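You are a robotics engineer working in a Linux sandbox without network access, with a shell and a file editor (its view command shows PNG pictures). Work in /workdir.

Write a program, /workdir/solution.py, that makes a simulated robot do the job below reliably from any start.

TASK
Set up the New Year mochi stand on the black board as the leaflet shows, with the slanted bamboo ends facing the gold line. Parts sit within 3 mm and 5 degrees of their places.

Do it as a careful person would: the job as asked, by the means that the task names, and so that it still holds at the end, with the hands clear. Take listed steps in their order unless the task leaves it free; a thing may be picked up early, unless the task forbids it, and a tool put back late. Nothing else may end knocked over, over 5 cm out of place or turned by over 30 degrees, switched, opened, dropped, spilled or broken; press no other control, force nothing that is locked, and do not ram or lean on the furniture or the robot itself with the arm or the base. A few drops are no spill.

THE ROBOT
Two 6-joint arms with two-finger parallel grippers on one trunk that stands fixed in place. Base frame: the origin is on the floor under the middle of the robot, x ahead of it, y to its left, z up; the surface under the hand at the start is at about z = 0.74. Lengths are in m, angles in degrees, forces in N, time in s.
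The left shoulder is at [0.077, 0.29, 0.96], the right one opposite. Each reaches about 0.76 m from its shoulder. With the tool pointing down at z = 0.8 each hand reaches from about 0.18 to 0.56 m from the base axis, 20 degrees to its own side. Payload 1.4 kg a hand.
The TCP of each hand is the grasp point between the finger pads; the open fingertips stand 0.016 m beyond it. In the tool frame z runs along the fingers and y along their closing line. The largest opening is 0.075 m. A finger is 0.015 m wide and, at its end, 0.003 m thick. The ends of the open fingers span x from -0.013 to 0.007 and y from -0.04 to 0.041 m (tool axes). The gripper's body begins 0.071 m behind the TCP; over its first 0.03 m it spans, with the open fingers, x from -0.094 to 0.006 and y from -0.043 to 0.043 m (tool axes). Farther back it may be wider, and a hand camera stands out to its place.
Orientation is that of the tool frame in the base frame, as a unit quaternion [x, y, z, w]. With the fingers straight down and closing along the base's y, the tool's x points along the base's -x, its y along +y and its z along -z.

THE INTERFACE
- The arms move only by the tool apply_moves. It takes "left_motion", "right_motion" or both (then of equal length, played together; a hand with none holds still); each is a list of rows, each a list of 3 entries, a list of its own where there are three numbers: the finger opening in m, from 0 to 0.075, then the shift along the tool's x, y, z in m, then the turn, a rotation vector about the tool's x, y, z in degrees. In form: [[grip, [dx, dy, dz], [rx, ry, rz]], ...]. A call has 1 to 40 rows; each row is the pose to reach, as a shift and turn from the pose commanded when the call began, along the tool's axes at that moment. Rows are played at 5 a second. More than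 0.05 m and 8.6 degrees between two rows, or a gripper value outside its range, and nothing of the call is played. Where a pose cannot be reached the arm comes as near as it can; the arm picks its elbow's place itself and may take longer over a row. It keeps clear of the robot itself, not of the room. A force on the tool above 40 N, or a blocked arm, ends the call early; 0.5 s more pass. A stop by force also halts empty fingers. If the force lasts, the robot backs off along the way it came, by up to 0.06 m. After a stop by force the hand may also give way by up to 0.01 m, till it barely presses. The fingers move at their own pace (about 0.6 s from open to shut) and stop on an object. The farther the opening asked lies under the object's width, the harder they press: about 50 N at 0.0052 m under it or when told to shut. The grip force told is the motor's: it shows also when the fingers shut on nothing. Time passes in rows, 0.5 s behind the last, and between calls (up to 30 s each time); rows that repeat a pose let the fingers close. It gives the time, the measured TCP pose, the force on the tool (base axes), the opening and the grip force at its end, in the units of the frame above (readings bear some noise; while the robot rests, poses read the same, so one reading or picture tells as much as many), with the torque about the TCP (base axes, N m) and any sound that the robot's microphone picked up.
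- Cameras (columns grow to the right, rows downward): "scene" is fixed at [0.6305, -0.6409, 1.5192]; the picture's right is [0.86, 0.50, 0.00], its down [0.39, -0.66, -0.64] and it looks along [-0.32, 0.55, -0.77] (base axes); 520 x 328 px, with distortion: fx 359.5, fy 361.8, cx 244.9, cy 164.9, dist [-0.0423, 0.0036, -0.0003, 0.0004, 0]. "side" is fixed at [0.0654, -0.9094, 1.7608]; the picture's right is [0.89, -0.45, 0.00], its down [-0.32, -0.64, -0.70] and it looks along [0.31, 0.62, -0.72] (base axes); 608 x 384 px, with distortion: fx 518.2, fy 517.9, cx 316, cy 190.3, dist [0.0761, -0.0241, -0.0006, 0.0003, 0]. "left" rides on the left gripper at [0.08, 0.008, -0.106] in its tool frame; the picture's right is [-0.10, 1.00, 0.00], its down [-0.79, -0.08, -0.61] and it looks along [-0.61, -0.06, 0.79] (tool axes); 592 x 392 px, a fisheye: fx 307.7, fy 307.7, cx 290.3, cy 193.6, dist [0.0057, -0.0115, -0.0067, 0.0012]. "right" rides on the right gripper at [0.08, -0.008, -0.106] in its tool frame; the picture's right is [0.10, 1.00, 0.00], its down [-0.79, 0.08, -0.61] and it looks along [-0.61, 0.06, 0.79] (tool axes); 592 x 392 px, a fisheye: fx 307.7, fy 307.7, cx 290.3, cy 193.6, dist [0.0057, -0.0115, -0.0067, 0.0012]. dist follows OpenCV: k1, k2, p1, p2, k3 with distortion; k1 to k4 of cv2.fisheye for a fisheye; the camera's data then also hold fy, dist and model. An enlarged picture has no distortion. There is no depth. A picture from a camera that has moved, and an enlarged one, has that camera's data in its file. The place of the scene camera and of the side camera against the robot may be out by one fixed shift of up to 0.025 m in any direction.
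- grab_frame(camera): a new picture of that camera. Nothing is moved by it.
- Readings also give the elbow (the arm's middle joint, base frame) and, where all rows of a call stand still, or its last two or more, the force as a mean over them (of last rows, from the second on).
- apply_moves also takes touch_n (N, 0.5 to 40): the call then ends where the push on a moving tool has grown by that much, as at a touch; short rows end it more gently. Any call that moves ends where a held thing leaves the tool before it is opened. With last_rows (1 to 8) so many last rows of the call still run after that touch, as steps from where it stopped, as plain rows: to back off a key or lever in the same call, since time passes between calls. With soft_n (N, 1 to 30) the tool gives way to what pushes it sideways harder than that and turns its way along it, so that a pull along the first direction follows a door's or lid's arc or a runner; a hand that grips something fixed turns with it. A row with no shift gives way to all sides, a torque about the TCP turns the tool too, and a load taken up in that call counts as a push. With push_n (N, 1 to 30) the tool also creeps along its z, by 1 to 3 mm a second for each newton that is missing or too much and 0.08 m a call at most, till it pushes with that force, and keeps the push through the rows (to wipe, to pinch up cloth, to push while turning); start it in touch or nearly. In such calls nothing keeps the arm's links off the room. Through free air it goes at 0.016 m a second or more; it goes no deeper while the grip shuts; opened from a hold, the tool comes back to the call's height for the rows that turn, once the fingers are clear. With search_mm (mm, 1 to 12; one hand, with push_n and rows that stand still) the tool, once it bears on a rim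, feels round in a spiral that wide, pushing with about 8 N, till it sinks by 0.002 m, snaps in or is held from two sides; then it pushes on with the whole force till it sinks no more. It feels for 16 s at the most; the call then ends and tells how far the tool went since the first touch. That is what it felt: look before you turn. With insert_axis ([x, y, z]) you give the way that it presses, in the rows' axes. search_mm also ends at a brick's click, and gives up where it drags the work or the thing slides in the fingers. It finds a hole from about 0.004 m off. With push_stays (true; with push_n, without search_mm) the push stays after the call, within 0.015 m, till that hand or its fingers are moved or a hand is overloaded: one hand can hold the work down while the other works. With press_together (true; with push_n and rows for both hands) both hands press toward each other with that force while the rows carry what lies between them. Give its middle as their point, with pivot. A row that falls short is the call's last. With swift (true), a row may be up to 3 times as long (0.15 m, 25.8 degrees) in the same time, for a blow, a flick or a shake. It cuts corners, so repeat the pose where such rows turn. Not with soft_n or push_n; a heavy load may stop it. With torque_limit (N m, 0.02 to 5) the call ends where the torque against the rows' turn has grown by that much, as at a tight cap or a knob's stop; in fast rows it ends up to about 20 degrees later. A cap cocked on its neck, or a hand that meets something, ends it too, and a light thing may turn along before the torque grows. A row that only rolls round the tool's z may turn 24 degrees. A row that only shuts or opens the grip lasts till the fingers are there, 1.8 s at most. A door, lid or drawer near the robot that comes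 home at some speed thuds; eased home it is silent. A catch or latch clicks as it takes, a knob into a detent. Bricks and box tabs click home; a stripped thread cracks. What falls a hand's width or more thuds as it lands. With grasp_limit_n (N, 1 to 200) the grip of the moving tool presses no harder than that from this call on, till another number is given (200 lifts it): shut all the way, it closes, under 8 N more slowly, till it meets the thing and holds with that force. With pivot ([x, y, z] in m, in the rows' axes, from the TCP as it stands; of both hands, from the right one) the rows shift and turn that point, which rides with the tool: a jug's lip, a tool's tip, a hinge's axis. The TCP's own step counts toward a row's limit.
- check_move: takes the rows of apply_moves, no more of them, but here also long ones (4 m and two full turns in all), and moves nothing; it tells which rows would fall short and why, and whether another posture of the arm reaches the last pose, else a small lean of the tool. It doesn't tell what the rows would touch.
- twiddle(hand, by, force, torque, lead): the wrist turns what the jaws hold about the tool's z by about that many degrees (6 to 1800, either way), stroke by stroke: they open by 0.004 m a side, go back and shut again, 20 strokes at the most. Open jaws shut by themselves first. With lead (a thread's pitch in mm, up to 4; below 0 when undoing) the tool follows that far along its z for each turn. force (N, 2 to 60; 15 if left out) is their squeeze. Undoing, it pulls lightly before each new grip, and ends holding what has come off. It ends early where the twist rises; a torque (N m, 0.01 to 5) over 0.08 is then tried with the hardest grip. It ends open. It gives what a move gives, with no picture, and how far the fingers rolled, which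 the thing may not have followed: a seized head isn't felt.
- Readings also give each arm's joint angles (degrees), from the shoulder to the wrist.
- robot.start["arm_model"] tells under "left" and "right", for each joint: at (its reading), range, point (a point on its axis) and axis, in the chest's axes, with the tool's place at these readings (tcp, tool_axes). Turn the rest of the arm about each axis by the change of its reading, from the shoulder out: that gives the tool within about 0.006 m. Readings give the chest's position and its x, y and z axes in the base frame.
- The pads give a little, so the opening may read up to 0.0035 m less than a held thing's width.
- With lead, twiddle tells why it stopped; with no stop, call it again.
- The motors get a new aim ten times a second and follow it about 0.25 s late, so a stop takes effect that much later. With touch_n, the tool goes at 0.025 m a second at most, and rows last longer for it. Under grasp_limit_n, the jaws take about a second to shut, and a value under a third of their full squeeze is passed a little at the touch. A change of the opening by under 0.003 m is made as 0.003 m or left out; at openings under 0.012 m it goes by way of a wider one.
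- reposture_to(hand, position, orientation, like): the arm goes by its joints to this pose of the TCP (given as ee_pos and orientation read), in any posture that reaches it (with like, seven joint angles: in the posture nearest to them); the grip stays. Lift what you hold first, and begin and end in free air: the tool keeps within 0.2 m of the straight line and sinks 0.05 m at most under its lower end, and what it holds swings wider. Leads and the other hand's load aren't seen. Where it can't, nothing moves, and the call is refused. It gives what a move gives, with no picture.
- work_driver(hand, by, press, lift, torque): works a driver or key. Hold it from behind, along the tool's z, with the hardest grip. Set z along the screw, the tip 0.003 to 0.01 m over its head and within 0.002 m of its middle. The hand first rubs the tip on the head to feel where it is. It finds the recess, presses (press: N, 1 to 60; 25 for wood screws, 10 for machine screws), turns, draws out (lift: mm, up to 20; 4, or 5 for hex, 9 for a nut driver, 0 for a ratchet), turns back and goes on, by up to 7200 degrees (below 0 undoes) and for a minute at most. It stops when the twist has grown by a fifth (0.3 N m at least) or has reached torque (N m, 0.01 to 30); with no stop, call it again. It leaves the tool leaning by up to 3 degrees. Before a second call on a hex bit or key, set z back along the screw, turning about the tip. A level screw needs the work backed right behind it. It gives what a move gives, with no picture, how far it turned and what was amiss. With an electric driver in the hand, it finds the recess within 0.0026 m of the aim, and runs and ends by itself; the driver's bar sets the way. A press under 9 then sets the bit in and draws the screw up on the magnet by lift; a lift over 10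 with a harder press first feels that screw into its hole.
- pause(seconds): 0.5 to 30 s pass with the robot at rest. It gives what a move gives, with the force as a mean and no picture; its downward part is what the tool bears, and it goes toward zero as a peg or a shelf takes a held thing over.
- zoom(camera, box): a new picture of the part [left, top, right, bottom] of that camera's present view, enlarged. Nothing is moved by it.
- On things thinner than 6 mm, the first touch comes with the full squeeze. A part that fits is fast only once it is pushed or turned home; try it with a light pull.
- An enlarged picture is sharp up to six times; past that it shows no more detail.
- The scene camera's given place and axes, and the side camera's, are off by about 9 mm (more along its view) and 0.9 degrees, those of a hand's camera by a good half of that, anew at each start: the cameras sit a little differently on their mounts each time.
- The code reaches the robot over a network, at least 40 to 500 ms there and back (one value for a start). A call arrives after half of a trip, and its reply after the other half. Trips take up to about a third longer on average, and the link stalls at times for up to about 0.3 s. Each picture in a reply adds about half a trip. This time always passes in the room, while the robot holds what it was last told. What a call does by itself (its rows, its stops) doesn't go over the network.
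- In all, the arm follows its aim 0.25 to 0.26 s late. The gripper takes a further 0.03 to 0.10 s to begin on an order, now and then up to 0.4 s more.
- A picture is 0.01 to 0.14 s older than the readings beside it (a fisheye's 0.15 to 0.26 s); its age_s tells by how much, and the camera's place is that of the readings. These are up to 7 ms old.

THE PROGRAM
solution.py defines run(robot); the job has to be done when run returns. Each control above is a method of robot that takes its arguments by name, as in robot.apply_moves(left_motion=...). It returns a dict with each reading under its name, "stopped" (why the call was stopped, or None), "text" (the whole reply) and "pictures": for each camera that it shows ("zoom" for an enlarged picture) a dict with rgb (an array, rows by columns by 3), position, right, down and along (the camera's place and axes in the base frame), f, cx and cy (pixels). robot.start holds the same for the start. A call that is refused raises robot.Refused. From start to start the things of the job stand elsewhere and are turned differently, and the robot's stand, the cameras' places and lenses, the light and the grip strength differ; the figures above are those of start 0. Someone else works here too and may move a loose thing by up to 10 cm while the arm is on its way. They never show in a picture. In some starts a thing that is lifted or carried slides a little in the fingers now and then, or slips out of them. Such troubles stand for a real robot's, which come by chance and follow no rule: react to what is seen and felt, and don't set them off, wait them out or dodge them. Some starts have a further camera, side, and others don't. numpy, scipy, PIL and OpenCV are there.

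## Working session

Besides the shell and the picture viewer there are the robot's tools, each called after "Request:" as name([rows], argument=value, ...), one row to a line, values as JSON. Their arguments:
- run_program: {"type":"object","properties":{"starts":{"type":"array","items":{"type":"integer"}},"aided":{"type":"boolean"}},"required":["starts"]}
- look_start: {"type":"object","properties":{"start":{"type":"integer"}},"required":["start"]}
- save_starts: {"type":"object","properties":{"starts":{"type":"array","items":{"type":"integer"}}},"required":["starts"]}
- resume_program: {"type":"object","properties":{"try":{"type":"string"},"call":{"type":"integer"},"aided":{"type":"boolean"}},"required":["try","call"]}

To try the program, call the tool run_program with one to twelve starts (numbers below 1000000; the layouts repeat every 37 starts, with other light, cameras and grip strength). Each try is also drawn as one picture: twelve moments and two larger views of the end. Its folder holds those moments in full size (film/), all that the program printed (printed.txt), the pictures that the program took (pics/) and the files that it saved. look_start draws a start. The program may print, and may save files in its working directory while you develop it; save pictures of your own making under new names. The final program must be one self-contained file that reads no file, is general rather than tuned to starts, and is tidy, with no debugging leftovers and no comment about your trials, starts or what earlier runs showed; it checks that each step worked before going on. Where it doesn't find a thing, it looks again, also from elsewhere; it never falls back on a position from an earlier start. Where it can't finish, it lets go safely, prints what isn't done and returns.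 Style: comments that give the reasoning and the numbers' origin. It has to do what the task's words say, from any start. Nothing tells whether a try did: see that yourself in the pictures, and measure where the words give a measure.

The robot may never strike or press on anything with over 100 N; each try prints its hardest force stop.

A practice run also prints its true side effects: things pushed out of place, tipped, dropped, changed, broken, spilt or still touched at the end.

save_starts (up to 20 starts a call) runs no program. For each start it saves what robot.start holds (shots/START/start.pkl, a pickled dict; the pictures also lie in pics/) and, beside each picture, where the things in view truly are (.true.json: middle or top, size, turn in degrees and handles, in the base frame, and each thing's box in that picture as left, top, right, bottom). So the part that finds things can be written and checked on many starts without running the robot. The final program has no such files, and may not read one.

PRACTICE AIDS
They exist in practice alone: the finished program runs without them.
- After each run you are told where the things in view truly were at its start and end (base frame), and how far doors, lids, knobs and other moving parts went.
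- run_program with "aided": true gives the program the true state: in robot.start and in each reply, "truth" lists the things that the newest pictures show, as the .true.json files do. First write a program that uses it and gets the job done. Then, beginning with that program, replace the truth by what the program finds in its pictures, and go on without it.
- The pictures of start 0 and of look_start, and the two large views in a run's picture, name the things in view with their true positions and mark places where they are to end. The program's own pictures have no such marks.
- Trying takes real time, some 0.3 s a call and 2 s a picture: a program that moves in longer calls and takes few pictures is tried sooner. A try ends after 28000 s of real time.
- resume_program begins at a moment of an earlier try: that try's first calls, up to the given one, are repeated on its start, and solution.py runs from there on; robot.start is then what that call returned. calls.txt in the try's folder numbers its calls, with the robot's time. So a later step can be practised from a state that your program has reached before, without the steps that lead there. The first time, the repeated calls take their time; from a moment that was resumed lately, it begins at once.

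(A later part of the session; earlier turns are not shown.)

```bash
cd /workdir; cat src/10_geometry.py src/20_kinematics.py src/30_arm.py
```

```text
import collections
import contextlib
import itertools

import cv2
import numpy as np
from scipy.spatial import ConvexHull
from scipy.spatial.transform import Rotation

MM = 0.001
DEG = np.pi / 180
TABLE_Z = 0.74
UP = np.array([0.0, 0.0, 1.0])
FAR = 0.04  # distances beyond this don't matter


class Trouble(Exception):
    """A step did not work; the text says what was seen or felt."""


class NoGrip(Trouble):
    """Every grip is out of reach, or something is in its way."""


class Lost(Trouble):
    """A part has to be looked for."""

    def __init__(self, part, how):
        super().__init__(f"the {part.name} {how}")
        self.part = part


# ---------------------------------------------------------------- poses and solids

def unit(v):
    return v / np.maximum(np.linalg.norm(v, axis=-1, keepdims=True), 1e-12)


def wrap(angle, period=2 * np.pi):
    return (angle + period / 2) % period - period / 2


def rotm(v):
    return Rotation.from_rotvec(v).as_matrix()


def rotv(R):
    return Rotation.from_matrix(R).as_rotvec()


def turn(axis, angle):
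    """Rotation about base axis 0, 1 or 2; the angle may be an array."""
    angle = np.asarray(angle, float)
    R = np.zeros(angle.shape + (3, 3))
    i, j = (axis + 1) % 3, (axis + 2) % 3
    R[..., axis, axis] = 1
    R[..., i, i] = R[..., j, j] = np.cos(angle)
    R[..., j, i] = np.sin(angle)
    R[..., i, j] = -R[..., j, i]
    return R


def pose(R=np.eye(3), p=(0, 0, 0)):
    p = np.asarray(p, float)
    T = np.zeros(np.broadcast_shapes(R.shape[:-2], p.shape[:-1]) + (4, 4))
    T[..., :3, :3], T[..., :3, 3], T[..., 3, 3] = R, p, 1
    return T


def standing(x, y, z, yaw=0.0):
    return pose(turn(2, yaw), (x, y, z))


def yaw_of(T):
    return np.arctan2(T[..., 1, 0] - T[..., 0, 1], T[..., 0, 0] + T[..., 1, 1])


def lean_of(T):
    return np.arccos(np.clip(T[..., 2, 2], -1, 1))


def inv(T):
    return np.linalg.inv(T)


def apply(T, P):
    return P @ np.swapaxes(T[..., :3, :3], -1, -2) + (T[:3, 3] if T.ndim == 2 else T[..., None, :3, 3])


def shifted(T, d):
    return pose(T[..., :3, :3], T[..., :3, 3] + d)


def nudged(T, d):
    """T moved by d[:3] and turned about its own origin by d[3:], both in the outer frame's axes."""
    return pose(rotm(d[..., 3:]) @ T[..., :3, :3], T[..., :3, 3] + d[..., :3])


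def offset(A, B):
    """The nudge that takes pose B to pose A."""
    R = A[..., :3, :3] @ np.swapaxes(B[..., :3, :3], -1, -2)
    v = rotv(R.reshape(-1, 3, 3)).reshape(R.shape[:-1])
    return np.concatenate([A[..., :3, 3] - B[..., :3, 3], v], -1)


def near(A, B, mm, degrees):
    d = offset(A, B)
    return np.linalg.norm(d[:3]) < mm * MM and np.linalg.norm(d[3:]) < degrees * DEG


class Solid:
    """A convex body, kept as its bounding planes, for lines of sight and for clearance."""

    def __init__(self, points):
        hull = ConvexHull(np.asarray(points, float))
        self.points, self.faces = hull.points, hull.simplices
        self.face_planes, self.neighbours = hull.equations, hull.neighbors
        self.planes = hull.equations[np.unique(hull.equations.round(5), axis=0, return_index=True)[1]]
        self.low, self.high = self.points.min(0), self.points.max(0)

    def distance(self, P):
        """A lower bound of the distance to the body, negative inside."""
        beyond = np.linalg.norm(np.maximum(np.maximum(self.low - P, P - self.high), 0), axis=-1)
        planes = (P @ self.planes[:, :3].T + self.planes[:, 3]).max(-1)
        return np.where(beyond > 0, np.maximum(planes, beyond), planes)

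    def hides(self, eye, P, grow):
        """Which sight lines from eye to P pass through the body, grown by that much."""
        middle, radius = (self.low + self.high) / 2 - eye, np.linalg.norm(self.high - self.low) / 2 + 2 * abs(grow)
        hidden = (unit(P - eye) @ middle) ** 2 > middle @ middle - radius ** 2  # only lines through its bounding ball can
        if hidden.any():
            a = self.planes[:, :3] @ eye + self.planes[:, 3] - grow
            b = (P[hidden] - eye) @ self.planes[:, :3].T
            t = -a / np.where(np.abs(b) < 1e-12, 1e-12, b)
            hidden[hidden] = np.where(b <= -1e-12, t, 0).max(1, initial=0) < np.where(b > -1e-12, t, 1).min(1, initial=1)
        return hidden

    def outline(self, eye):
        """The edges between faces that turn toward the eye and faces that don't: ends and outward directions."""
        front = self.face_planes[:, :3] @ eye + self.face_planes[:, 3] > 0
        face, corner = np.nonzero(front[:, None] & ~front[self.neighbours])
        outward = unit(self.face_planes[face, :3] + self.face_planes[self.neighbours[face, corner], :3])
        return self.points[self.faces[face, (corner + 1) % 3]], self.points[self.faces[face, (corner + 2) % 3]], outward

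    def surface(self, step):
        """Points spread over the surface, about one step apart."""
        found = []
        for a, b, c in self.points[self.faces]:
            n = int(np.ceil(max(np.linalg.norm(a - b), np.linalg.norm(b - c), np.linalg.norm(a - c)) / step * 1.5))
            i, j = np.triu_indices(n + 1)
            found.append((np.outer(i, a) + np.outer(j - i, b) + np.outer(n - j, c)) / n)
        found = np.vstack(found)
        keep = np.unique(np.floor(found / step), axis=0, return_index=True)[1]
        return np.vstack([self.points[np.unique(self.faces)], found[keep]])


def cuboid(x, y, z):
    """A box from its three spans in mm."""
    return Solid(MM * np.array([(a, b, c) for a in x for b in y for c in z]))


def lathe(profile, centre=(0, 0), sides=12):
    """A round body about an upright axis, from (radius, height) pairs in mm."""
    angles = np.arange(sides) * 2 * np.pi / sides
    return Solid(MM * np.array([(centre[0] + r * np.cos(a), centre[1] + r * np.sin(a), z)
                                for r, z in profile for a in angles]))


def distances(points, needs, bodies):
    """For stacks of points that each need some room: the least distance to the table and to each body."""
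    x, y, z = (np.ascontiguousarray(c).ravel() for c in np.moveaxis(points, -1, 0))
    needs, count = np.broadcast_to(needs, points.shape[:-1]).ravel(), points.shape[-2]
    found = np.full((len(x) // count, len(bodies) + 1), FAR)
    found[:, 0] = np.minimum((z - TABLE_Z - needs).reshape(-1, count).min(1), FAR)
    for column, (T, solids) in enumerate(bodies, 1):
        corners = apply(T, np.vstack([solid.points for solid in solids]))
        low, high = corners.min(0) - FAR - needs.max(), corners.max(0) + FAR + needs.max()
        near = np.nonzero((y > low[1]) & (y < high[1]) & (z < high[2]) & (x > low[0]) & (x < high[0]))[0]
        local = apply(inv(T), np.c_[x[near], y[near], z[near]])
        for solid in solids:
            close = np.all(np.maximum(solid.low - local, local - solid.high) < (FAR + needs[near])[:, None], 1)
            np.minimum.at(found[:, column], near[close] // count, solid.distance(local[close]) - needs[near[close]])
    return found.reshape(points.shape[:-2] + (-1,))

# ---------------------------------------------------------------- the arm's kinematics and its errors

# Link lengths, worked out from robot.start["arm_model"].
SHOULDER_OUT, UPPER_ARM, FOREARM, WRIST_DROP = 0.020, 0.264, np.array([0.245, 0, 0.060]), 0.074
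WRIST_TO_TCP = np.array([0.044, 0, 0.1663])
JOINTS = [0, 1, 3, 4, 5, 6]  # the third of the seven readings is a dummy
FINGERS_DOWN = np.diag([-1.0, 1.0, -1.0])


class Kinematics:
    """Closed-form kinematics of one arm; every method takes stacks of joint vectors or poses."""

    def __init__(self, start, side):
        model = start["arm_model"][side]
        self.sign = 1 if side == "right" else -1
        self.base = np.array([*model["point"][0][:2], model["point"][1][2] + start["chest position"][2]])
        self.low, self.high = np.array(model["range"])[JOINTS].T * DEG

    def links(self, q):
        """The tool's pose, a point on each joint's axis, and the axes."""
        q1, q2, q3, q4, q5, q6 = np.moveaxis(q, -1, 0)
        plane = turn(2, self.sign * q1)
        pitched = plane @ turn(1, q2 + q3 + q4 - np.pi)
        shoulder = self.base + SHOULDER_OUT * plane[..., 0]
        elbow = shoulder + UPPER_ARM * (plane @ turn(1, q2))[..., 2]
        wrist = elbow + plane @ turn(1, q2 + q3 - np.pi / 2) @ FOREARM
        hand = wrist - WRIST_DROP * pitched[..., 2]
        R = pitched @ turn(0, self.sign * (np.pi / 2 - q5)) @ turn(2, -self.sign * q6) @ FINGERS_DOWN
        points = np.stack([shoulder * 0 + self.base, shoulder, elbow, wrist, hand, hand], -2)
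        axes = np.stack([self.sign * plane[..., 2], plane[..., 1], plane[..., 1], plane[..., 1],
                         -self.sign * pitched[..., 0], self.sign * R[..., 2]], -2)
        return pose(R, hand + R @ WRIST_TO_TCP), points, axes

    def forward(self, q):
        return self.links(q)[0]

    def jacobian(self, q, point):
        _, points, axes = self.links(q)
        return np.vstack([np.cross(axes, point - points).T, axes.T])

    def inverse(self, T):
        """Joint angles, elbow up; beyond reach the arm comes out straight, outside its range."""
        R = T[..., :3, :3]
        hand = T[..., :3, 3] - R @ WRIST_TO_TCP - self.base
        swing = np.arctan2(hand[..., 1], hand[..., 0])
        L = turn(2, -swing) @ R @ FINGERS_DOWN
        pitch = np.arctan2(L[..., 0, 2], L[..., 2, 2])
        side = -np.arcsin(np.clip(L[..., 1, 2], -1, 1))
        roll = np.arctan2(L[..., 1, 0], L[..., 1, 1])
        out = np.hypot(hand[..., 0], hand[..., 1]) - SHOULDER_OUT + WRIST_DROP * np.sin(pitch)
        high = hand[..., 2] + WRIST_DROP * np.cos(pitch)
        fore = np.linalg.norm(FOREARM)
        bend = np.arccos(np.clip((out ** 2 + high ** 2 - UPPER_ARM ** 2 - fore ** 2) / (2 * UPPER_ARM * fore), -1, 1))
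        q2 = np.arctan2(out, high) - np.arctan2(fore * np.sin(bend), UPPER_ARM + fore * np.cos(bend))
        q3 = bend + np.arctan2(FOREARM[2], FOREARM[0])
        q3 = np.where(bend > 0, q3, -1.0)
        return np.stack([self.sign * swing, q2, q3, pitch + np.pi - q2 - q3,
                         np.pi / 2 - self.sign * side, -self.sign * roll], -1)

    def room(self, q):
        """Least angle left to a joint's end, or to the straight elbow (14 degrees), where the arm is singular."""
        return np.minimum(np.minimum(q - self.low, self.high - q).min(-1), q[..., 2] - 20 * DEG)

    def weight_torque(self, q):
        """Torque of gravity at each joint, from rough link masses in kg; only its trend matters."""
        T, points, axes = self.links(q)
        middles = [(points[..., i, :] + points[..., i + 1, :]) / 2 for i in (1, 2, 3)]
        masses = zip((1.5, 1.0, 0.45, 0.4, 0.8), middles + [points[..., 5, :], T[..., :3, :] @ [-0.038, 0, -0.1, 1]])
        torque = np.zeros(np.shape(q))
        for n, (mass, centre) in enumerate(masses, 2):
            arms = centre[..., None, :] - points[..., :n, :]
            torque[..., :n] += (np.cross(arms, -9.81 * mass * UP) * axes[..., :n, :]).sum(-1)
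        return torque



# The arm's errors, with what is known of them beforehand (mean, spread). They were identified by
# watching the board from many postures. The offsets and the camera's seat change at every start.
OFFSET, GIVE, BACKLASH, SEAT, STAND = (slice(n, n + 6) for n in range(0, 30, 6))
ERROR_MEAN = np.r_[np.zeros(6),
                   np.array([0, -0.04, -0.015, -0.19, -0.3, -0.12]) * DEG,   # per N m on the joint
                   np.array([-0.19, -0.05, 0, 0, -0.07, -0.06]) * DEG,
                   np.zeros(6),
                   np.array([0, 0, 0, 0, -1.0 * DEG, 0])]
ERROR_SPREAD = np.r_[np.array([0.5, 0.6, 0.6, 2.5, 2.5, 2.5]) * DEG,
                     np.array([0.02, 0.02, 0.02, 0.1, 0.1, 0.1]) * DEG,
                     np.full(6, 0.07 * DEG),
                     [5 * MM] * 3, [0.5 * DEG] * 3,
                     [2 * MM] * 3, [0.3 * DEG] * 3]
STIFFNESS = np.array([80.0, 80, 80, 10, 10, 10])  # N m per radian of lag, from the force readings
OPEN = 0.075


def camera_seat(sign):
    """The hand camera in the tool frame, as the task gives it; columns: right, down, along."""
    axes = np.array([[0.0978 * sign, -0.7867, -0.6096], [0.9952, 0.0775 * sign, 0.0596 * sign], [0, -0.6125, 0.7905]])
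    return pose(Rotation.from_matrix(axes).as_matrix(), (0.08, -0.008 * sign, -0.106))


class Arm:
    """Moves one arm in true joint angles, making up for its friction and for the errors of its readings."""

    def __init__(self, robot, side):
        self.robot, self.side, self.other = robot, side, None
        self.kin = Kinematics(robot.start, side)
        self.errors = ERROR_MEAN.copy()
        self.drift = np.eye(4)  # what the calibration leaves over in the present posture, as a look at the board tells
        self.grip = OPEN
        self.load, self.span = None, None  # a held part, and its width between the fingers
        self.hold, self.first_hold = None, None  # its pose in the tool frame, now and as it was taken
        self.read(robot.start)
        self.aim, self.way, self.astray = self.q.copy(), np.zeros(6), True

    def read(self, reply):
        side = self.side
        self.reported = pose(Rotation.from_quat(reply[side + "_orientation"]).as_matrix(), reply[side + "_ee_pos"])
        self.width, self.squeeze = reply[side + "_gripper_width"], reply[side + "_grasp_force"]
        # Joint readings are rounded to 0.1 degrees; the tool's place, read to 0.1 mm, refines them.
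        q = np.array(reply[side + "_joint angles"])[JOINTS] * DEG
        weight = 1 / np.array([1e-4] * 3 + [6e-4] * 3)
        J = np.vstack([self.kin.jacobian(q, self.reported[:3, 3]) * weight[:, None], np.eye(6) / 5e-4])
        miss = np.r_[offset(self.reported, self.kin.forward(q)) * weight, np.zeros(6)]
        self.q = q + np.linalg.lstsq(J, miss, rcond=None)[0]

    # The error model. Errors may be a stack, for the calibration's derivatives.

    def slack(self, q, lag, errors):
        """True minus read joint angles: the gears give, and take up their play, with the torque they carry."""
        torque = STIFFNESS * lag - self.kin.weight_torque(q)
        return (errors[..., OFFSET] + errors[..., GIVE] * torque
                + errors[..., BACKLASH] * np.tanh(torque / (0.002 * STIFFNESS)))

    def stand(self, errors):
        return nudged(pose(p=self.kin.base), errors[..., STAND]) @ pose(p=-self.kin.base)

    def seat(self, errors=None):
        return nudged(camera_seat(self.kin.sign), (self.errors if errors is None else errors)[..., SEAT])

    def joints(self):
        return self.q + self.slack(self.q, self.aim - self.q, self.errors)

    def tool(self, joints=None):
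        return self.drift @ self.stand(self.errors) @ self.kin.forward(self.joints() if joints is None else joints)

    def joints_for(self, T):
        return self.kin.inverse(inv(self.drift @ self.stand(self.errors)) @ T)

    def room(self, joints):
        return self.kin.room(joints - self.errors[OFFSET])

    def lag(self, q, way):
        """How far a joint that turns this way comes to rest behind its aim; measured, about 0.25 degrees scatter."""
        load = np.abs(self.kin.weight_torque(q))
        band = np.array([0.48, 0.4, 0.9, 0.55, 0.52, 0.8]) + np.array([0, 0.12, 0, 0.5, 2.6, 0]) * load
        return (np.array([0, -0.32, -0.1, -0.2, 0, 0]) + way * band) * DEG

    def aim_for(self, joints, way):
        lag = self.lag(joints, way)
        return joints - self.slack(joints, lag, self.errors) + lag

    # Motion

    def reposture(self, T):
        """A move to an absolute pose, after which the aim is known again."""
        self.aim = self.aim_for(self.joints_for(T), 0)
        T = self.kin.forward(self.aim)
        self.read(self.robot.reposture_to(hand=self.side, position=T[:3, 3].tolist(),
                                          orientation=Rotation.from_matrix(T[:3, :3]).as_quat().tolist(),
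                                          like=np.insert(self.aim / DEG, 2, 0).tolist()))
        self.way, self.astray = np.zeros(6), False

    def play(self, aims, **options):
        """Sends joint aims as rows, split to keep within a row's limits. Returns why it was stopped, if it was."""
        rows = [self.aim]
        for aim in aims:
            step = offset(self.kin.forward(aim), self.kin.forward(rows[-1]))
            parts = int(max(np.linalg.norm(step[:3]) / 0.046, np.linalg.norm(step[3:]) / (8 * DEG))) + 1
            rows += list(np.linspace(rows[-1], aim, parts + 1)[1:])
        for first in range(1, len(rows), 40):
            steps = inv(self.kin.forward(self.aim)) @ self.kin.forward(np.array(rows[first:first + 40]))
            motion = [[float(self.grip), T[:3, 3].tolist(), (rotv(T[:3, :3]) / DEG).tolist()] for T in steps]
            reply = self.robot.apply_moves(**{self.side + "_motion": motion}, **options)
            self.aim = rows[first:first + 40][-1]
            stopped = reply["stopped"] or ("short by" in reply["text"] and "a row fell short")
            for arm in self, self.other:
                arm.read(reply)
                if stopped:  # that resets the commands of both arms
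                    arm.aim, arm.way, arm.astray = arm.q.copy(), np.zeros(6), "now the measured one" not in stopped
            if stopped:
                return stopped
        return None

    def follow(self, path, rest=0):
        """Runs through true joint angles, each aim led by the lag; a joint with nothing to do is left alone."""
        if self.room(np.asarray(path)).min() < -3 * DEG:
            raise Trouble("the way leads out of the arm's reach")
        at, aim, aims = self.joints(), self.aim, []
        start, way = at, self.way
        surplus = aim - self.aim_for(at, way)  # the friction here beyond the model; it fades within a few degrees
        for goal in path:
            turns = np.abs(goal - at) > 0.04 * DEG
            surplus = np.where(turns & (np.sign(goal - at) != way), 0, surplus)
            way, at = np.where(turns, np.sign(goal - at), way), np.where(turns, goal, at)
            aim = np.where(turns, self.aim_for(goal, way) + surplus * np.exp(-np.abs(at - start) / (3 * DEG)), aim)
            aims.append(np.clip(aim, self.kin.low + 0.1 * DEG, self.kin.high - 0.1 * DEG))
        self.way = way
        return self.play(aims + aims[-1:] * rest)

    def travel(self, corners, speed, rest=3):
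        """Goes through joint angles, from the first, easing in and out."""
        gone = np.r_[0, np.cumsum(np.abs(np.diff(corners, axis=0) * (1, 1, 1, 0.7, 0.7, 0.7)).max(1))]
        along = gone[-1] * eased(int(gone[-1] / speed * 5) + 2)
        return self.follow(np.array([np.interp(along, gone, angles) for angles in np.transpose(corners)]).T, rest)

    def straight(self, A, B, speed):
        """Joint angles along the straight way from A to B, five a second. A stretched arm turns its joints
        far for a short way; a joint's turn counts as the arc of a 0.2 m lever."""
        step = offset(B, A)
        length = max(np.linalg.norm(step[:3]), 0.2 * np.abs(self.joints_for(B) - self.joints_for(A)).max())
        return self.joints_for(nudged(A, eased(int(length / speed * 5) + 2)[:, None] * step))

    def line(self, T, speed):
        return self.follow(self.straight(self.tool(), T, speed), rest=2)

    def stir(self, T):
        """Two shrinking level circles round T: a part that has caught on its mouth's ledge finds the way in."""
        left = np.linspace(1, 0, 17)[:, None]
        circles = 2.5 * MM * np.sqrt(left) * turn(2, 4 * np.pi * left[:, 0])[:, 0]
        return self.follow(self.joints_for(shifted(T, circles)), rest=2)

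    def nudge(self, goal, point, tolerance):
        """One small correction of the tool, judged at a point of it. Every joint that moves adds its scatter,
        twice as much if it has to reverse, so the set of joints that promises the least error is taken."""
        at, tool = self.joints(), self.tool()
        miss = offset(goal @ pose(p=point), tool @ pose(p=point)) / tolerance
        J = self.kin.jacobian(at, apply(self.kin.forward(at), point)) / tolerance[:, None]
        best, least = None, np.inf
        for chosen in itertools.product((0, 1), repeat=6):
            if any(chosen):
                step = np.linalg.lstsq(J * chosen, miss, rcond=None)[0]
                scatter = chosen * np.where(np.sign(step) == self.way, 0.12, 0.24) * DEG * (1, 1.5, 1.5, 1, 1, 1)
                cost = np.sum((miss - J @ step) ** 2) + np.sum((J * scatter) ** 2)
                if cost < least:
                    best, least = step, cost
        return self.follow([at + best], rest=3)

    def settle(self, goal, point, tolerance, tries=6):
        """Corrects until the point is within the tolerances (three shifts, three turns) of its goal."""
        for _ in range(tries):
            if np.all(np.abs(offset(goal @ pose(p=point), self.tool() @ pose(p=point))) < tolerance):
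                break
            self.nudge(goal, point, tolerance)

    def approach(self, T):
        """A straight move whose last 25 mm are slow: that lands within a millimetre, where a fast one overshoots by two."""
        start = self.tool()
        slow = nudged(T, offset(start, T) * min(1, 0.025 / np.linalg.norm(start[:3, 3] - T[:3, 3])))
        return self.follow(np.vstack([self.straight(start, slow, 0.06), self.straight(slow, T, 0.012)]), rest=2)

    def feels_load(self):
        """Empty fingers shut all the way; the thinnest part reads 2.2 mm."""
        return self.width > 1.2 * MM

    def set_grip(self, opening, rows=2, **options):
        self.grip = opening
        return self.play([self.aim] * rows, **options)

    def await_fingers(self):
        """Under a low limit the fingers close slowly, and on soft food they overshoot and come back."""
        for _ in range(5):
            before = self.width
            self.play([self.aim] * 2)
            if abs(self.width - before) < 0.5 * MM:
                break


def eased(rows):
    share = np.linspace(0, 1, rows + 1)[1:]
    return (share + share ** 2 * (3 - 2 * share)) / 2
```

```bash
cd /workdir; cat src/50_shapes.py; cat tmp/sim.py; cat tmp/fall.py; cat tmp/fs.sh; cat exp/hook.py
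```

```text
# ---------------------------------------------------------------- the things and the hand
# Sizes are in mm, measured in close pictures from several sides. A part's origin is the middle of
# its foot, and its axes are the board's once it stands in its place: x away from the gold line.

def square(half, z):
    return rectangle((-half, half), (-half, half), z)


def circle(radius, z, x=0, y=0):
    return ellipse([x, y, z], [radius, 0, 0], [0, radius, 0])


def quarters(points):
    return [np.array(points, float) @ turn(2, k * np.pi / 2).T for k in range(4)]


def octagon(half, corner, z):
    return np.vstack(quarters([(half, -corner, z), (half, corner, z)]))


def stroke(a, b, outward, kind, step=2):
    return edge_points(MM * np.array([a]), MM * np.array([b]), unit(np.array([outward], float)), kind, step * MM)


def board_shape():
    """The origin is the middle of the red block, on the board's top face."""
    slab = cuboid((-70, 82), (-130, 130), (-22, 0))
    block = Solid(MM * np.vstack([square(22.2, 0), square(22.2, 8.6), square(21, 10)]))
    gold = [figure(circle(r, 0.5, y=y), WARM, 3, hollow=r < 22) for y in (-98, 98) for r in (24.1, 19.9)]
    gold += [figure(rectangle((-64.1, -59.7), (-122.2, 122.2), 0.5), WARM, 4)]
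    gold += [figure(rectangle((62, 70.2), y, 0.5), WARM) for y in ((7.6, 20.1), (-20.1, -7.6))]
    return Shape([slab, block], gold, [(block, RED), (slab, COOL)], 3)


def pedestal_shape():
    section = (28, 0), (28, 48), (24.4, 48), (23.05, 47.2), (23.05, 0)
    walls = [Solid(MM * wall) for wall in quarters([(x, s * x, z) for s in (1, -1) for x, z in section])]
    marks = [figure(square(28, 48), LIGHT), figure(square(23.05, 47.2), LIGHT, hollow=True)]
    marks += [figure(dot, RED, 1.5) for dot in quarters(ellipse([28.2, 0, 24], [0, 9.1, 0], [0, 0, 9.1]))]
    marks += [stroke(a, b, a * [1, 1, 0], ANY) for a, b in quarters([(28, 28, 2), (28, 28, 46)])]
    return Shape(walls, marks)


def dish_shape():
    outer, inner = octagon(52, 36.4, 26), octagon(48.7, 33.95, 26)
    walls = [Solid(MM * np.array([(x, y, z) for x, y, _ in (outer[i - 1], outer[i], inner[i - 1], inner[i])
                                  for z in (8.2, 26)])) for i in range(8)]
    floor = Solid(MM * np.vstack([octagon(52, 36.4, 8.2), octagon(52, 36.4, 11.9)]))
    marks = [figure(outer, LIGHT, 3), figure(inner, LIGHT, 3, hollow=True), figure(octagon(52, 36.4, 8.2), ANY, 3)]
    marks += [figure(np.vstack(quarters([(r, 0, 12.4)])), RED, 3, hollow=r < 40) for r in (47.4, 39)]
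    return Shape(walls + [floor, cuboid((-22, 22), (-22, 22), (0, 8.2))], marks)


def mochi_shape(radius, height):
    """Two quarter ellipses that meet at 0.45 of the height, between a flat foot and a flat top."""
    arc = np.linspace(0, np.pi / 2, 7)
    profile = [(0.89 + 0.11 * np.cos(a), 0.45 - 0.375 * np.sin(a)) for a in arc[::2]]
    profile += [(0.52 + 0.48 * np.cos(a), 0.45 + 0.567 * np.sin(a)) for a in arc[1:]]
    body = lathe(np.array(profile) * (radius, height), sides=40)
    return Shape([body], outlines=[(body, PALE)], step=1.5)


def squashed(shape, direction, ratio):
    """A mochi in the grip: it narrows along the closing line and keeps its other sizes."""
    body = Solid(shape.corners @ (np.eye(3) - (1 - ratio) * np.outer(direction, direction)))
    return Shape([body], outlines=[(body, PALE)], step=1.5)


def orange_shape():
    body = lathe([(9.7, 0), (15.4, 9.9), (15.55, 15.75), (12.6, 22.65), (8.4, 24.5)], sides=40)
    leaf = Solid(MM * np.array([(s * half, -along, z) for along, half in ((0, 0), (5, 4.05), (11.1, 3.6), (15.1, 0))
                                for s in (1, -1) for z in (25.8, 26.4)]))
    return Shape([body, leaf], outlines=[(body, WARM), (leaf, GREEN)], step=1)


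def posy_shape():
    pot = lathe([(18, 0), (18, 29.4), (17.3, 30.1)], sides=32)
    stalks, marks = [], [figure(circle(16.9, 30.3), GREEN)]
    for z, way in itertools.product((13.5, 22.5), (1, -1)):  # the two cords round the pot
        marks.append(figure(circle(18.3, z + way), DARK))
        marks[-1][:, 6:9] = way * UP
    for middle in (6.9, 0, 92.3), (-4.16, 6.62, 74.3), (-4.16, -6.62, 62.3):
        def cut(r, middle=np.array(middle)):
            return ellipse(middle, [r, 0, 1.486 * r], [0, r, 0], 24)
        stalks.append(Solid(MM * np.vstack([cut(6.1), cut(6.1) * [1, 1, 0] + [0, 0, 30.1]])))
        marks += [figure(cut(r) + [0, 0, 0.2], LIGHT, 1.5, hollow=r < 5) for r in (6, 3.76)]
    return Shape([pot] + stalks, marks, [(stalk, GREEN) for stalk in stalks] + [(pot, ANY)])


FAN_HUB = np.array([0, 0, 108.3])


def fan_shape():
    """The leaf has ten ribs, red and gold by turns, with the two middle ones red."""
    angles = np.linspace(-65, 65, 11) * DEG
    rim = FAN_HUB + 52 * np.c_[0 * angles, np.sin(angles), np.cos(angles)]
    leaf = Solid(MM * np.vstack([np.vstack([rim, FAN_HUB]) + [x, 0, 0] for x in (1.5, -1.5)]))
    stem = cuboid((-2, 2), (-5, 5), (0, 116))
    marks = [stroke(0.7 * FAN_HUB + 0.3 * rim[i] + [x, 0, 0], rim[i] + [x, 0, 0],
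                    way * np.array([0, np.cos(angles[i]), -np.sin(angles[i])]), RED, 3)
             for x in (1.6, -1.6) for i, way in zip((1, 2, 3, 4, 6, 7, 8, 9), itertools.cycle((1, -1)))]
    return Shape([leaf, stem], marks, [(leaf, WARM), (stem, RED)])


IN_HOLDER, HOLDER_DEPTH = standing(0, 0, 7 * MM), 27 * MM  # the fan's pose in its stone holder, and how deep that is


def holder_shape():
    stone = cuboid((-28, 28), (-33, 33), (0, 34))
    return Shape([stone], outlines=[(stone, COOL)])


def leaflet_shape():
    tent = Solid(MM * np.array([(x, y, z) for y in (-210, 210) for x, z in ((-96.5, 0), (96.5, 0), (0, 265))]))
    face = [(-95.8, -210, 2), (-95.8, 210, 2), (0, 210, 265), (0, -210, 265)]
    return Shape([tent], [figure(np.array(face) - [0.5, 0, 0], PALE, 6)])


# The hand, in the tool frame. The fingers are given shut; the first lies on the side of +y.
FINGER_SECTIONS = (16, -6.4, 2.7), (-11.3, -25, 7.5), (-38, -46, 18.7), (-57, -94, 26), (-72, -94, 26)  # z, back, thickness
FINGERS = [[Solid(MM * np.array([(x, side * y, z) for z, back, thick in sections for x in (7, back) for y in (0, thick)]))
            for sections in (FINGER_SECTIONS[:2], FINGER_SECTIONS[1:3], FINGER_SECTIONS[2:])] for side in (1, -1)]
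TIP_CORNERS = MM * np.array([(7, 0, 16), (-6.4, 0, 16)])
PALM = [cuboid((-94, 13), (-44, 44), (-100, -70)), lathe([(32, -200), (32, -100)], (-44, 0), 8)]
CAMERA = [cuboid((-10, 102), (-24, 24), (-150, -103))]


def fingers_shape():
    """The outline of the open fingers, as their own camera sees it."""
    path = np.array([(-41.3, 37.5, -35), (-6.4, 37.5, 15.9), (7, 37.5, 15.5), (7, 40.2, 15.5), (7, 45, -11.3), (7, 54.9, -35)])
    outward = np.array([(-1, 0, 1), (0, 0, 1), (0, 0, 1), (0, 3, 1), (0, 3, 1)])
    marks = [stroke(path[i] * mirror, path[i + 1] * mirror, outward[i] * mirror, DARK, step)
             for mirror in ((1, 1, 1), (1, -1, 1)) for i, step in enumerate((2, 0.8, 0.4, 1.5, 1.5))]
    return Shape(PALM, marks)


def hand_points():
    """Points on the hand for clearance: the place with shut fingers, the side to which it moves as they open, and
    the room it needs, which grows away from the fingertips, as the error of the hand's direction does."""
    groups = [(solid.surface(step), side) for finger, side in zip(FINGERS, (1, -1))
              for solid, step in zip(finger, (6 * MM, 12 * MM, 24 * MM))]
    groups += [(solid.surface(16 * MM), 0) for solid in PALM + CAMERA]
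    points = np.vstack([group for group, _ in groups])
    sides = np.concatenate([np.full(len(group), side) for group, side in groups])
    return points, np.outer(sides, (0, 1, 0)), 0.06 * np.linalg.norm(points - (0, 0, 0.012), axis=1)


HAND_POINTS, HAND_SIDES, HAND_ROOM = hand_points()


# ---------------------------------------------------------------- the parts and how to hold them

GAP = 7 * MM  # between each open finger and the part


def opening_for(width):
    return np.minimum(width + 2 * GAP, OPEN)


def pinch(point, heading, tilt, depth, floor=0):
    """The tool's pose for a grip at a point of a part (mm), that deep between the pads. The fingers close
    level, across the heading, and lean that far along it (degrees); their tips stay above the floor."""
    R = turn(2, heading * DEG) @ turn(1, -tilt * DEG) @ FINGERS_DOWN
    T = pose(R, MM * (np.array(point) - R @ (-0.3 * depth, 0, 16 - depth)))
    return shifted(T, max(0, floor * MM - apply(T, TIP_CORNERS)[:, 2].min()) * UP)


def round_grips(width, height, depth, floor, headings, tilts=range(-20, 51, 10)):
    return [(pinch((0, 0, height), heading, tilt, depth, floor), width) for heading in headings for tilt in tilts]


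def dish_grips():
    """The dish is too wide for the hand, so it is held by its wall; the walls at the corners lie farther out."""
    return [(pinch(turn(2, wall * DEG) @ (60.5 if wall % 90 else 50.35, 0, 20), wall + way, tilt, 5, 15), 3.5)
            for wall in range(0, 360, 45) for way in (90, -90) for tilt in range(-20, 51, 10)]


def fan_grips():
    """By the faces of the leaf, from above or from either side; by a corner of it, which leaves room for
    the other hand; or by the stem's edges, which reaches farther."""
    grips = []
    for way, tilt in itertools.product((1, -1), range(-95, 96, 5)):
        for radius, spoke, depth in [(30, np.clip(tilt, -45, 45), 12)] + [(39, 51 * np.sign(tilt), 10)] * (abs(tilt) >= 35):
            grips.append((pinch(FAN_HUB + turn(0, way * spoke * DEG) @ (0, 0, radius), 90 * way, tilt, depth), 3))
    return grips + [(pinch((0, 0, z), heading, tilt, 6), 10) for heading in (0, 180) for z, tilt in ((72, 60), (72, 70), (80, 75))]


def flat_fan_grips():
    """By the edges of a stem that lies on the table. It is 4 mm thick, so the fingertips aim 1 mm into the table."""
    tools = [pinch((0, 0, z), 180 * (tilt < 0), tilt, 0) for z in (60, 80) for tilt in (70, 88, 110, -70, -88)]
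    return [(shifted(T, (3 * MM - apply(T, TIP_CORNERS)[:, 0].max(), 0, 0)), 10) for T in tools]


class Thing:
    def __init__(self, name, shape, patch=None):
        self.name, self.shape, self.patch, self.pose = name, shape, patch, None
        self.box = np.array(list(itertools.product(*zip(shape.corners.min(0), shape.corners.max(0)))))
        points = np.vstack([solid.surface(8 * MM) for solid in shape.solids])
        self.points = points[np.unique(np.floor(points / (8 * MM)), axis=0, return_index=True)[1]]


class Part(Thing):
    """A part of the stand. Places: its foot on the board (mm). Turns: how many headings look the same.
    Sink: how deep it goes into or over what carries it (mm). Squeeze: the grip's limit (N).
    Leans: how it can lie after a fall (degrees); the spare grips are for that."""

    def __init__(self, name, shape, patch, places, turns, sink, squeeze, grips, leans=(), spare=()):
        super().__init__(name, shape, patch)
        self.turns, self.sink, self.squeeze, self.free_shape = turns, sink * MM, squeeze, shape
        self.places = np.array([standing(*MM * np.array(place), k * 2 * np.pi / turns)
                                for place in places for k in range(turns)])
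        tools, widths = map(np.array, zip(*grips, *spare))
        hands = apply(tools, HAND_POINTS + HAND_SIDES * opening_for(MM * widths)[:, None, None] / 2)
        clear = distances(hands, HAND_ROOM, [(np.eye(4), shape.solids)])[:, 1] > 0
        clear &= PALM[0].distance(apply(inv(tools), shape.corners)).min(1) > 8 * MM
        self.grips, self.widths = tools[clear], MM * widths[clear]
        # What speaks against each grip, for each arm; it grows when a move with that grip fails.
        self.doubts = np.array([[0.0] * len(grips) + [2.0] * len(spare)] * 2)[:, clear]
        self.middle = self.box.mean(0) * UP
        self.leans, self.done, self.lost, self.tries = leans, False, False, 0

    def doubt(self, arm, grip):
        apart = offset(self.grips, grip) / ([15 * MM] * 3 + [25 * DEG] * 3)
        self.doubts[int(arm.side == "right")] += np.exp(-np.sum(apart ** 2, 1))

    def alike(self, T, other):
        """Of the poses that look like T, the one whose heading is nearest to another pose's."""
        turned = yaw_of(inv(T) @ other)
        return T @ standing(0, 0, 0, turned - (0 if self.turns > 4 else wrap(turned, 2 * np.pi / self.turns)))

    def resting(self, R):
        """The poses in which the part, turned by a stack of rotations, rests on the level 0, its patch over the origin."""
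        lowest = (R[..., 2, :] @ self.shape.corners.T).min(-1)
        return pose(R, -R[..., 2] * (1, 1, 0) * self.patch.height * MM - lowest[..., None] * UP)

    def rests(self, lean):
        """The ways to rest with this lean, 30 degrees apart: rolled so that it lies lowest, and in any heading."""
        rolls = self.resting(turn(1, lean * DEG) @ turn(2, np.arange(0, 360 // self.turns, 30) * DEG))
        rolls = rolls[rolls[:, 2, 3] < rolls[:, 2, 3].min() + 1.5 * MM]
        return (pose(turn(2, np.arange(0, 360 if lean else 1, 30) * DEG))[:, None] @ rolls).reshape(-1, 4, 4)

    def tumbled(self, T):
        """All the ways to rest with the middle where it is at T."""
        rests = np.vstack([self.rests(lean) for lean in (0, *self.leans)])
        return shifted(rests, ((T - rests) @ pose(p=self.middle))[:, :3, 3])


def parts_in_order():
    """The parts in the leaflet's order. Soft food keeps a dent from 7 N on, and the grip passes a low limit a little."""
    return [Part("pedestal", pedestal_shape(), Patch(IS_DARK, 30, (900, 7000)), [(0, 0, 0)], 4, 10, 25,
                 round_grips(56, 28, 14, 10, range(0, 360, 90), range(-20, 31, 10)),  # leaning farther, the camera loses its rim
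                 [90], round_grips(56, 24, 10, 0, range(0, 360, 90), (40, 50, 60, 88, 110, -70))),
            Part("dish", dish_shape(), Patch(IS_WHITE, 13, (700, 4000)), [(0, 0, 40.5)], 4, 8, 50, dish_grips()),
            Part("large mochi", mochi_shape(29, 23), Patch(IS_WHITE, 12, (900, 3500)), [(0, 0, 52.5)], 20, 0, 3,
                 round_grips(57, 10, 8, 2, range(0, 360, 18))),
            Part("small mochi", mochi_shape(22, 19), Patch(IS_WHITE, 10, (500, 2200)), [(0, 0, 75.8)], 20, 0, 3,
                 round_grips(43, 8, 7, 1.5, range(0, 360, 18))),
            Part("orange", orange_shape(), Patch(IS_ORANGE, 11, (200, 1500)), [(0, 0, 93.6)], 1, 0, 3,
                 round_grips(30, 13, 7, 4, range(18, 378, 36)),
                 [60, 90, 113], round_grips(30, 13, 7, 4, range(0, 360, 30), (65, 88, 125, -70, -100))),
            Part("fan", fan_shape(), Patch(IS_RED, 122, (700, 5500)), [(66, 0, -16.2)], 1, 17, 50,
                 fan_grips(), [90], flat_fan_grips()),
            *(Part("posy", posy_shape(), Patch(IS_GREEN, 52, (300, 2500)), [(0, 98, -6.3), (0, -98, -6.3)], 1, 7, 25,
                   round_grips(36, 19, 8, 10, range(0, 360, 15), range(10, 61, 10)),
                   [90], round_grips(36, 19, 8, 10, range(0, 360, 20), (88, 110, -70))) for _ in range(2))]
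# the whole job with perfect arms and eyes: tests plans and ways
from q4 import *
def dry(n,jit=0,seed=0,prep=None):
    job=Job(Stub(load_start(n))); sc=job.scene; fill(sc,layout(n)); out=[]; rng=np.random.default_rng(seed)
    if sc.leaflet.pose is None: sc.leaflet.pose=standing(sc.board.pose[0,3]+.25,sc.board.pose[1,3]+(.07 if n in(16,18) else -.03),.74)
    if sc.holder.pose is None: job.note(sc.fan,sc.fan.pose)
    if jit:
        for p in rng.choice(sc.parts,jit,replace=False):
            if p is sc.fan: continue
            for _ in range(50):
                a=rng.uniform(0,7); T=shifted(p.pose,rng.uniform(.03,.1)*np.array([np.cos(a),np.sin(a),0]))@standing(0,0,0,rng.uniform(-.5,.5))
                if distances(apply(T,p.points),0,sc.bodies([p]))[1:].min()>.015 and .3<T[0,3]<.69: p.pose=T; break
    if prep: out.append(prep(job,rng))
    lim={('fore','fore'):150,('fore','wrist'):135,('fore','roll'):125,('wrist','wrist'):118,('roll','wrist'):112,('fing','fore'):58,('fore','palm'):65,('fing','upper'):135,('palm','upper'):135,('cam','upper'):110,('fing','wrist'):52,('palm','wrist'):45,('cam','fore'):50,('cam','wrist'):30}
    tt=[0]
    def mk(a):
        a.errors=np.zeros(30)
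        def follow(path,rest=0):
            if a.room(np.asarray(path)).min() < -3 * DEG: raise Trouble('reach')
            o=a.other; tt[0]+=.2*(len(path)+rest)+.5
            if not near(o.tool(),lookout(o,*PARK),30,30):
                for q in np.asarray(path)[::-3]:
                    P=pairs(*((q,o.q,a.grip,o.grip) if a is job.arms[0] else (o.q,q,o.grip,a.grip)))
                    bad=[(k,round(P[k]/MM)) for k in lim if P[k]<lim[k]*MM]
                    if bad: out.append('GUARD%s'%bad); break
            a.q=a.aim=np.array(path[-1]); a.width=a.grip if a.load is None else a.width
        def set_grip(o,rows=2,**k): a.grip=o; a.width=o if o else job.w
        a.await_fingers=lambda:None; a.follow=follow; a.set_grip=set_grip; a.astray=False; a.q=a.aim=a.joints_for(lookout(a,*PARK))
    for a in job.arms: mk(a)
    job.survey=lambda:None
    job.eyes.whole=job.eyes.see_board=lambda *a:None; job.eyes.measure=lambda p,*a:p.pose
    r0=job.recover
    def recover(t): out.append('TROUBLE %s'%t); r0(t)
    job.recover=recover
    def look(arms,part,*a,**k):
        sc.things(); return part.pose
    job.look=look
    g0=job.grasp
    def grasp(part,move): job.w=move.width-1*MM; g0(part,move)
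    job.grasp=grasp; job.seated=lambda *a:True
    p0=sc.plan
    def plan(p,*a,**k):
        m=p0(p,*a,**k); out.append('%s%s%s %.1f'%(p.name[:3],'H' if m.taker else '*' if m.goal[2,3]<.7405 else '',m.arm.side[0],m.cost)); return m
    sc.plan=plan
    w0=sc.way
    def way(a,g):
        r=w0(a,g)
        if r is not None and r[1]<TRAVEL_SPEED: out.append('tight')
        return r
    sc.way=way
    wa=job.watch
    def watch(a,p): wa(a,p); out.append('face %.2f'%abs(unit(apply(p.pose,p.middle)-(a.tool()@a.seat())[:3,3])@p.pose[:3,0]))
    job.watch=watch
    t0=time.time()
    try: out+=job.work()
    except Trouble as e: out.append('TROUBLE %s'%e)
    print(n,seed,'%.0fs/%.0fs'%(time.time()-t0,tt[0]),' | '.join(out),'OK' if all(p.done for p in sc.parts) else 'NOT DONE',flush=True)
    return job
if __name__=='__main__':
    for a in sys.argv[1:]: dry(*map(int,a.split(':')))
# offline: a part has fallen over somewhere on its way
from sim import *
def prep(k):
    def f(job,rng):
        sc=job.scene; p=sc.parts[k]
        for o in sc.parts[:k]: o.pose=min(sc.free_places(o),key=lambda T:np.linalg.norm(T[:3,3]-o.pose[:3,3])); o.done=True
        goal=min(sc.free_places(p),key=lambda T:np.linalg.norm(T[:3,3]-p.pose[:3,3])); a=p.pose[:3,3]
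        for _ in range(500):
            xy=a+(goal[:3,3]-a)*rng.uniform(0,1)**2+rng.normal(0,.03,3); R=p.rests(rng.choice(p.leans)); R=R[rng.integers(len(R))]
            for z in TABLE_Z,BOARD_Z:
                T=standing(*xy[:2],z,rng.uniform(0,7))@R; d=distances(apply(T,p.points)+MM*UP,0,sc.bodies([p]))
                on=sc.board.shape.solids[0].distance(apply(inv(sc.board.pose),apply(T,p.points))*(1,1,0)).max()<1e-6
                if d.min()>0 and (z==TABLE_Z or on): break
            else: continue
            job.note(p,T); break
        for o in sc.parts[k+1:]: o.done=False
        ins=job.advance
        job.advance=lambda: p.done or ins()
        return '%s (%.2f %.2f %.2f) axis %d lean %d board (%.2f %.2f)'%(p.name,*T[:3,3],np.arctan2(T[1,2],T[0,2])/DEG,lean_of(T)/DEG,*sc.board.pose[:2,3])
    return f
if __name__=='__main__':
    for k in map(int,sys.argv[1].split(',')):
        for n in range(int(sys.argv[2]),int(sys.argv[3])):
            job=dry(n%20,0,n,prep(k)); print('   RESULT',k,n,job.scene.parts[k].done,flush=True)
grep -v "^   RESULT" $1 | sed -E 's/ \| not in its place: (fan, )?(posy(, posy)?)? NOT DONE//; s/(TROUBLE [^|]*\| )\1+/\1…/g' | cut -c1-${2:-200}; grep RESULT $1 | awk '{print $2,$4}' | sort | uniq -c


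import pickle, time, traceback
_L={'f':None,'r':None,'views':[], 'job':None}
def _log(*a):
    _L['f'].write(' '.join(str(x) for x in a)+'\n'); _L['f'].flush()
def _v6(d): return '[%s | %s]'%(' '.join('%.1f'%(x/MM) for x in d[:3]),' '.join('%.1f'%(x/DEG) for x in d[3:]))
class _Logged:
    def __init__(s,robot): s.r=robot; s.start=robot.start; s.Refused=robot.Refused; s.n=0; s.t=0; s.truth=None; s.f=open('calls_text.txt','w')
    def __getattr__(s,name):
        def call(**kw):
            s.n+=1; r=getattr(s.r,name)(**kw); s.t=r.get('time_s',s.t); s.last=r
            if r.get('pictures') and name=='grab_frame': s.truth=r.get('truth')
            s.f.write(f'--- {s.n} {name} '+' '.join(f'{k}={len(v)} rows, last {np.round(np.r_[v[-1][0],v[-1][1],v[-1][2]],4).tolist()}' if k.endswith('motion') else f'{k}={v}' for k,v in kw.items())+'\n'+r['text']+'\n'); s.f.flush()
            if r.get('stopped'): _log('   !! stopped',s.n,r['stopped'])
            for l in r['text'].split('\n'):
                if 'sound' in l.lower() or 'hear' in l.lower() or 'short by' in l: _log('   !!',s.n,l[:200])
            return r
        return call
_TN={'pedestal':('wooden pedestal',0),'dish':('offering dish',0),'large mochi':('large round mochi',0),'small mochi':('small round mochi',0),'orange':('little orange',90),'fan':('paper fan',90),'posy':('bamboo posy',90)}
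def _truth(part,T):
    """estimate minus truth, both relative to the board"""
    tr=_L['r'].truth; sc=_L['job'].scene
    if not tr or part.name not in _TN: return ''
    for t in tr:
        if t['name']=='lacquer board': _L['B']=standing(t['centre'][0]-.006,t['centre'][1],.762,(t['yaw']+90)*DEG)
    c=[t for t in tr if t['name']==_TN[part.name][0]]
    if not c or 'B' not in _L: return ''
    E=_L['B']@inv(sc.board.pose)@T; mid=apply(E,np.array([0,0,part.box[:,2].max()/2]))
    t=min(c,key=lambda t:np.linalg.norm(np.array(t['centre'])-mid))
    return 'est-truth %.1f %.1f z%.1f yaw %.1f lean %.1f/%s'%(*((mid-t['centre'])[:2]/MM),(E[2,3]-t['foot_top_z'][0])/MM,wrap(yaw_of(E)-(t['yaw']+_TN[part.name][1])*DEG,2*np.pi/part.turns)/DEG if part.turns<5 else 0,lean_of(E)/DEG,t.get('tilt'))
def _wrap(cls,name,before=None,after=None):
    if not hasattr(cls,name): return
    old=getattr(cls,name)
    def new(self,*a,**k):
        if before: before(self,*a,**k)
        r=old(self,*a,**k)
        if after: after(r,self,*a,**k)
        return r
    setattr(cls,name,new)
def _at(): return '@%d t%.0f'%(_L['r'].n,_L['r'].t)
_fit0=fit
def fit(views,shape,T,spread,*a):
    f=_fit0(views,shape,T,spread,*a); _L['fit']=f; _L['guess']=T; return f
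def _keep(view):
    sc=_L['job'].scene
    _L['views'].append(dict(n=_L['r'].n,side=view.arm.side,pic={k:v for k,v in list(_L['r'].last['pictures'].values())[0].items()},q=view.q,lag=view.lag,opening=view.opening,camera=view.camera,tool=view.tool(),errors=view.arm.errors.copy(),drift=view.arm.drift,
        poses=[t.pose for t in (sc.board,sc.leaflet,sc.holder,*sc.parts)],other=(view.arm.other.q,view.arm.other.aim,view.arm.other.width,view.arm.other.errors.copy()),truth=_L['r'].truth,hold=view.arm.hold if view.arm.load else None))
_wrap(Eyes,'whole',after=lambda r,s,*a,**k:_keep(r)); _wrap(Eyes,'close_up',after=lambda r,s,*a,**k:_keep(r))
_wrap(Eyes,'calibrate',after=lambda r,s,v:_log('calibrated',r,[len(x) for x in s.calibration.records.values()],len(s.calibration.tips),_at()))
_wrap(Eyes,'find',after=lambda r,s,p,v,*a,**k:_log('  find',p.name,len(v),'none' if r is None else 'q%.2f n%d (%.3f %.3f %.0f) %s'%(r.quality,r.count,*r.pose[:2,3],yaw_of(r.pose)/DEG,_truth(p,r.pose))))
_wrap(Eyes,'see_board',after=lambda r,s,v:_log('  board',r,'q%.2f n%d'%(_L['fit'].quality,_L['fit'].count),'seen',_v6(offset(_L['fit'].pose,_L['guess'])),'drift',_v6(offset(v.arm.drift@s.scene.board.pose,s.scene.board.pose))))
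_wrap(Eyes,'measure',after=lambda r,s,p,*a,**k:_log('  measure',p.name,_at(),'q%.2f n%d'%(_L['fit'].quality,_L['fit'].count),'NONE' if r is None else _v6(offset(r,p.pose))+' '+_truth(p,r)))
def _plan(m,s,p,*a,**k):
    d=lambda T:'%d/%d'%(lean_of(-T)/DEG,m.arm.room(m.arm.joints_for(T))/DEG)
    _log('PLAN',p.name,_at(),m.arm.side,'cost %.1f'%m.cost,d(p.pose@m.grip),'held' if s.hand_with(p) else '','>',d(m.goal@m.grip),'goal',np.round((inv(s.board.pose)@m.goal)[:3,3]/MM).tolist(),'handover' if m.taker else '')
_wrap(Scene,'plan',after=_plan)
_wrap(Arm,'approach',after=lambda r,s,T,*a,**k:_log('  approach',_at(),_v6(offset(s.tool(),T))))
_wrap(Arm,'nudge',after=lambda r,s,g,p,t:_log('  nudge',_v6(offset(s.tool()@pose(p=p),g@pose(p=p)))))
_wrap(Arm,'set_grip',after=lambda r,s,o,*a,**k:_log('  grip',_at(),'%.1f -> %.1f mm %.1f N'%(o/MM,s.width/MM,s.squeeze)))
_wrap(Scene,'misplacement',after=lambda r,s,p,*a:_log('  MISPLACED',p.name,'%.2f'%r))
_wrap(Arm,'feels_load',after=lambda r,s:r or _log('  feels',r,'%.1f mm %.1f N'%(s.width/MM,s.squeeze)))
_wrap(Job,'watch',after=lambda r,s,a,p:_log('  watch',_at(),a.side,'face %.2f'%abs(unit(apply(p.pose,p.middle)-(a.tool()@a.seat())[:3,3])@p.pose[:3,0])))
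_wrap(Job,'release',before=lambda s,a,T=None:T is not None and _log('  SEATED',_v6(offset(a.tool()@a.hold,T))))
_wrap(Job,'steady_fan',before=lambda s:_log('NOTE steady'))
_L['moves']=[]
def _f0(s,path,*a,**k): _L['m']=dict(n=_L['r'].n,side=s.side,q0=s.q.copy(),at0=s.joints(),aim0=s.aim.copy(),way0=s.way.copy(),path=np.array(path),errors=s.errors.copy(),by=traceback.extract_stack(limit=3)[0].name,load=s.load and s.load.name)
def _f1(r,s,path,*a,**k): _L['moves'].append(dict(_L['m'],q1=s.q.copy(),at1=s.joints(),aim1=s.aim.copy(),way1=s.way.copy(),stopped=r))
_wrap(Arm,'follow',_f0,_f1)
_wrap(Job,'__init__',after=lambda r,s,robot:_L.update(job=s))
_T0=Trouble.__init__
def _T(self,*a): _log('TROUBLE',_at(),*a); _T0(self,*a)
Trouble.__init__=_T
_run0=run
def run(robot):
    _L['f']=open('log.txt','w'); _L['r']=_Logged(robot)
    try: _run0(_L['r'])
    except Exception: _log(traceback.format_exc()); print('EXC',traceback.format_exc().split('\n')[-2][-70:])
    _log('END',_at(),'cpu %.0f'%time.process_time())
    pickle.dump((_L['views'],{k:v for k,v in robot.start.items() if k!='pictures'}),open('views.pkl','wb')); pickle.dump(_L['moves'],open('moves.pkl','wb'))
def _snap():
    j=_L['job']; sc=j.scene
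    S=dict(n=_L['r'].n,arms=[{k:(sc.parts.index(v) if k=='load' and v is not None else v) for k,v in a.__dict__.items() if k not in('robot','kin','other')} for a in j.arms],
           things=[{k:v for k,v in t.__dict__.items() if k in('pose','lost','done','tries','doubts')} for t in (sc.board,sc.leaflet,sc.holder,*sc.parts)])
    _L.setdefault('snaps',[]).append(pickle.loads(pickle.dumps(S))); pickle.dump(_L['snaps'],open('snaps.pkl','wb'))
_wrap(Scene,'plan',before=lambda *a,**k:_snap()); _wrap(Job,'watch',before=lambda *a,**k:_snap())
_T1=Trouble.__init__
def _T2(self,*a): _snap(); _T1(self,*a)
Trouble.__init__=_T2
_wrap(Arm,'stir',after=lambda r,s,T:_log('  stir',_at(),_v6(offset(s.tool(),shifted(T,6*MM*UP)))))
_wrap(Job,'inspect',before=lambda s:_log('INSPECT',_at()))
def _peek(r,s,o,*a,**k):
    sc=_L['job'].scene
    if sc.fan.pose is not None and sc.due() is sc.fan and sc.on_board(sc.fan) and o>0:
        t=[t for t in _L['r'].grab_frame(camera=s.other.side).get('truth') or [] if t['name']=='paper fan']
        _log('  PEEK fan tilt',t and (t[0]['tilt'],t[0]['centre']))
_wrap(Arm,'set_grip',after=_peek)
_wrap(Arm,'await_fingers',after=lambda r,s:_log('  await',_at(),'%.1f mm %.1f N'%(s.width/MM,s.squeeze)))
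```

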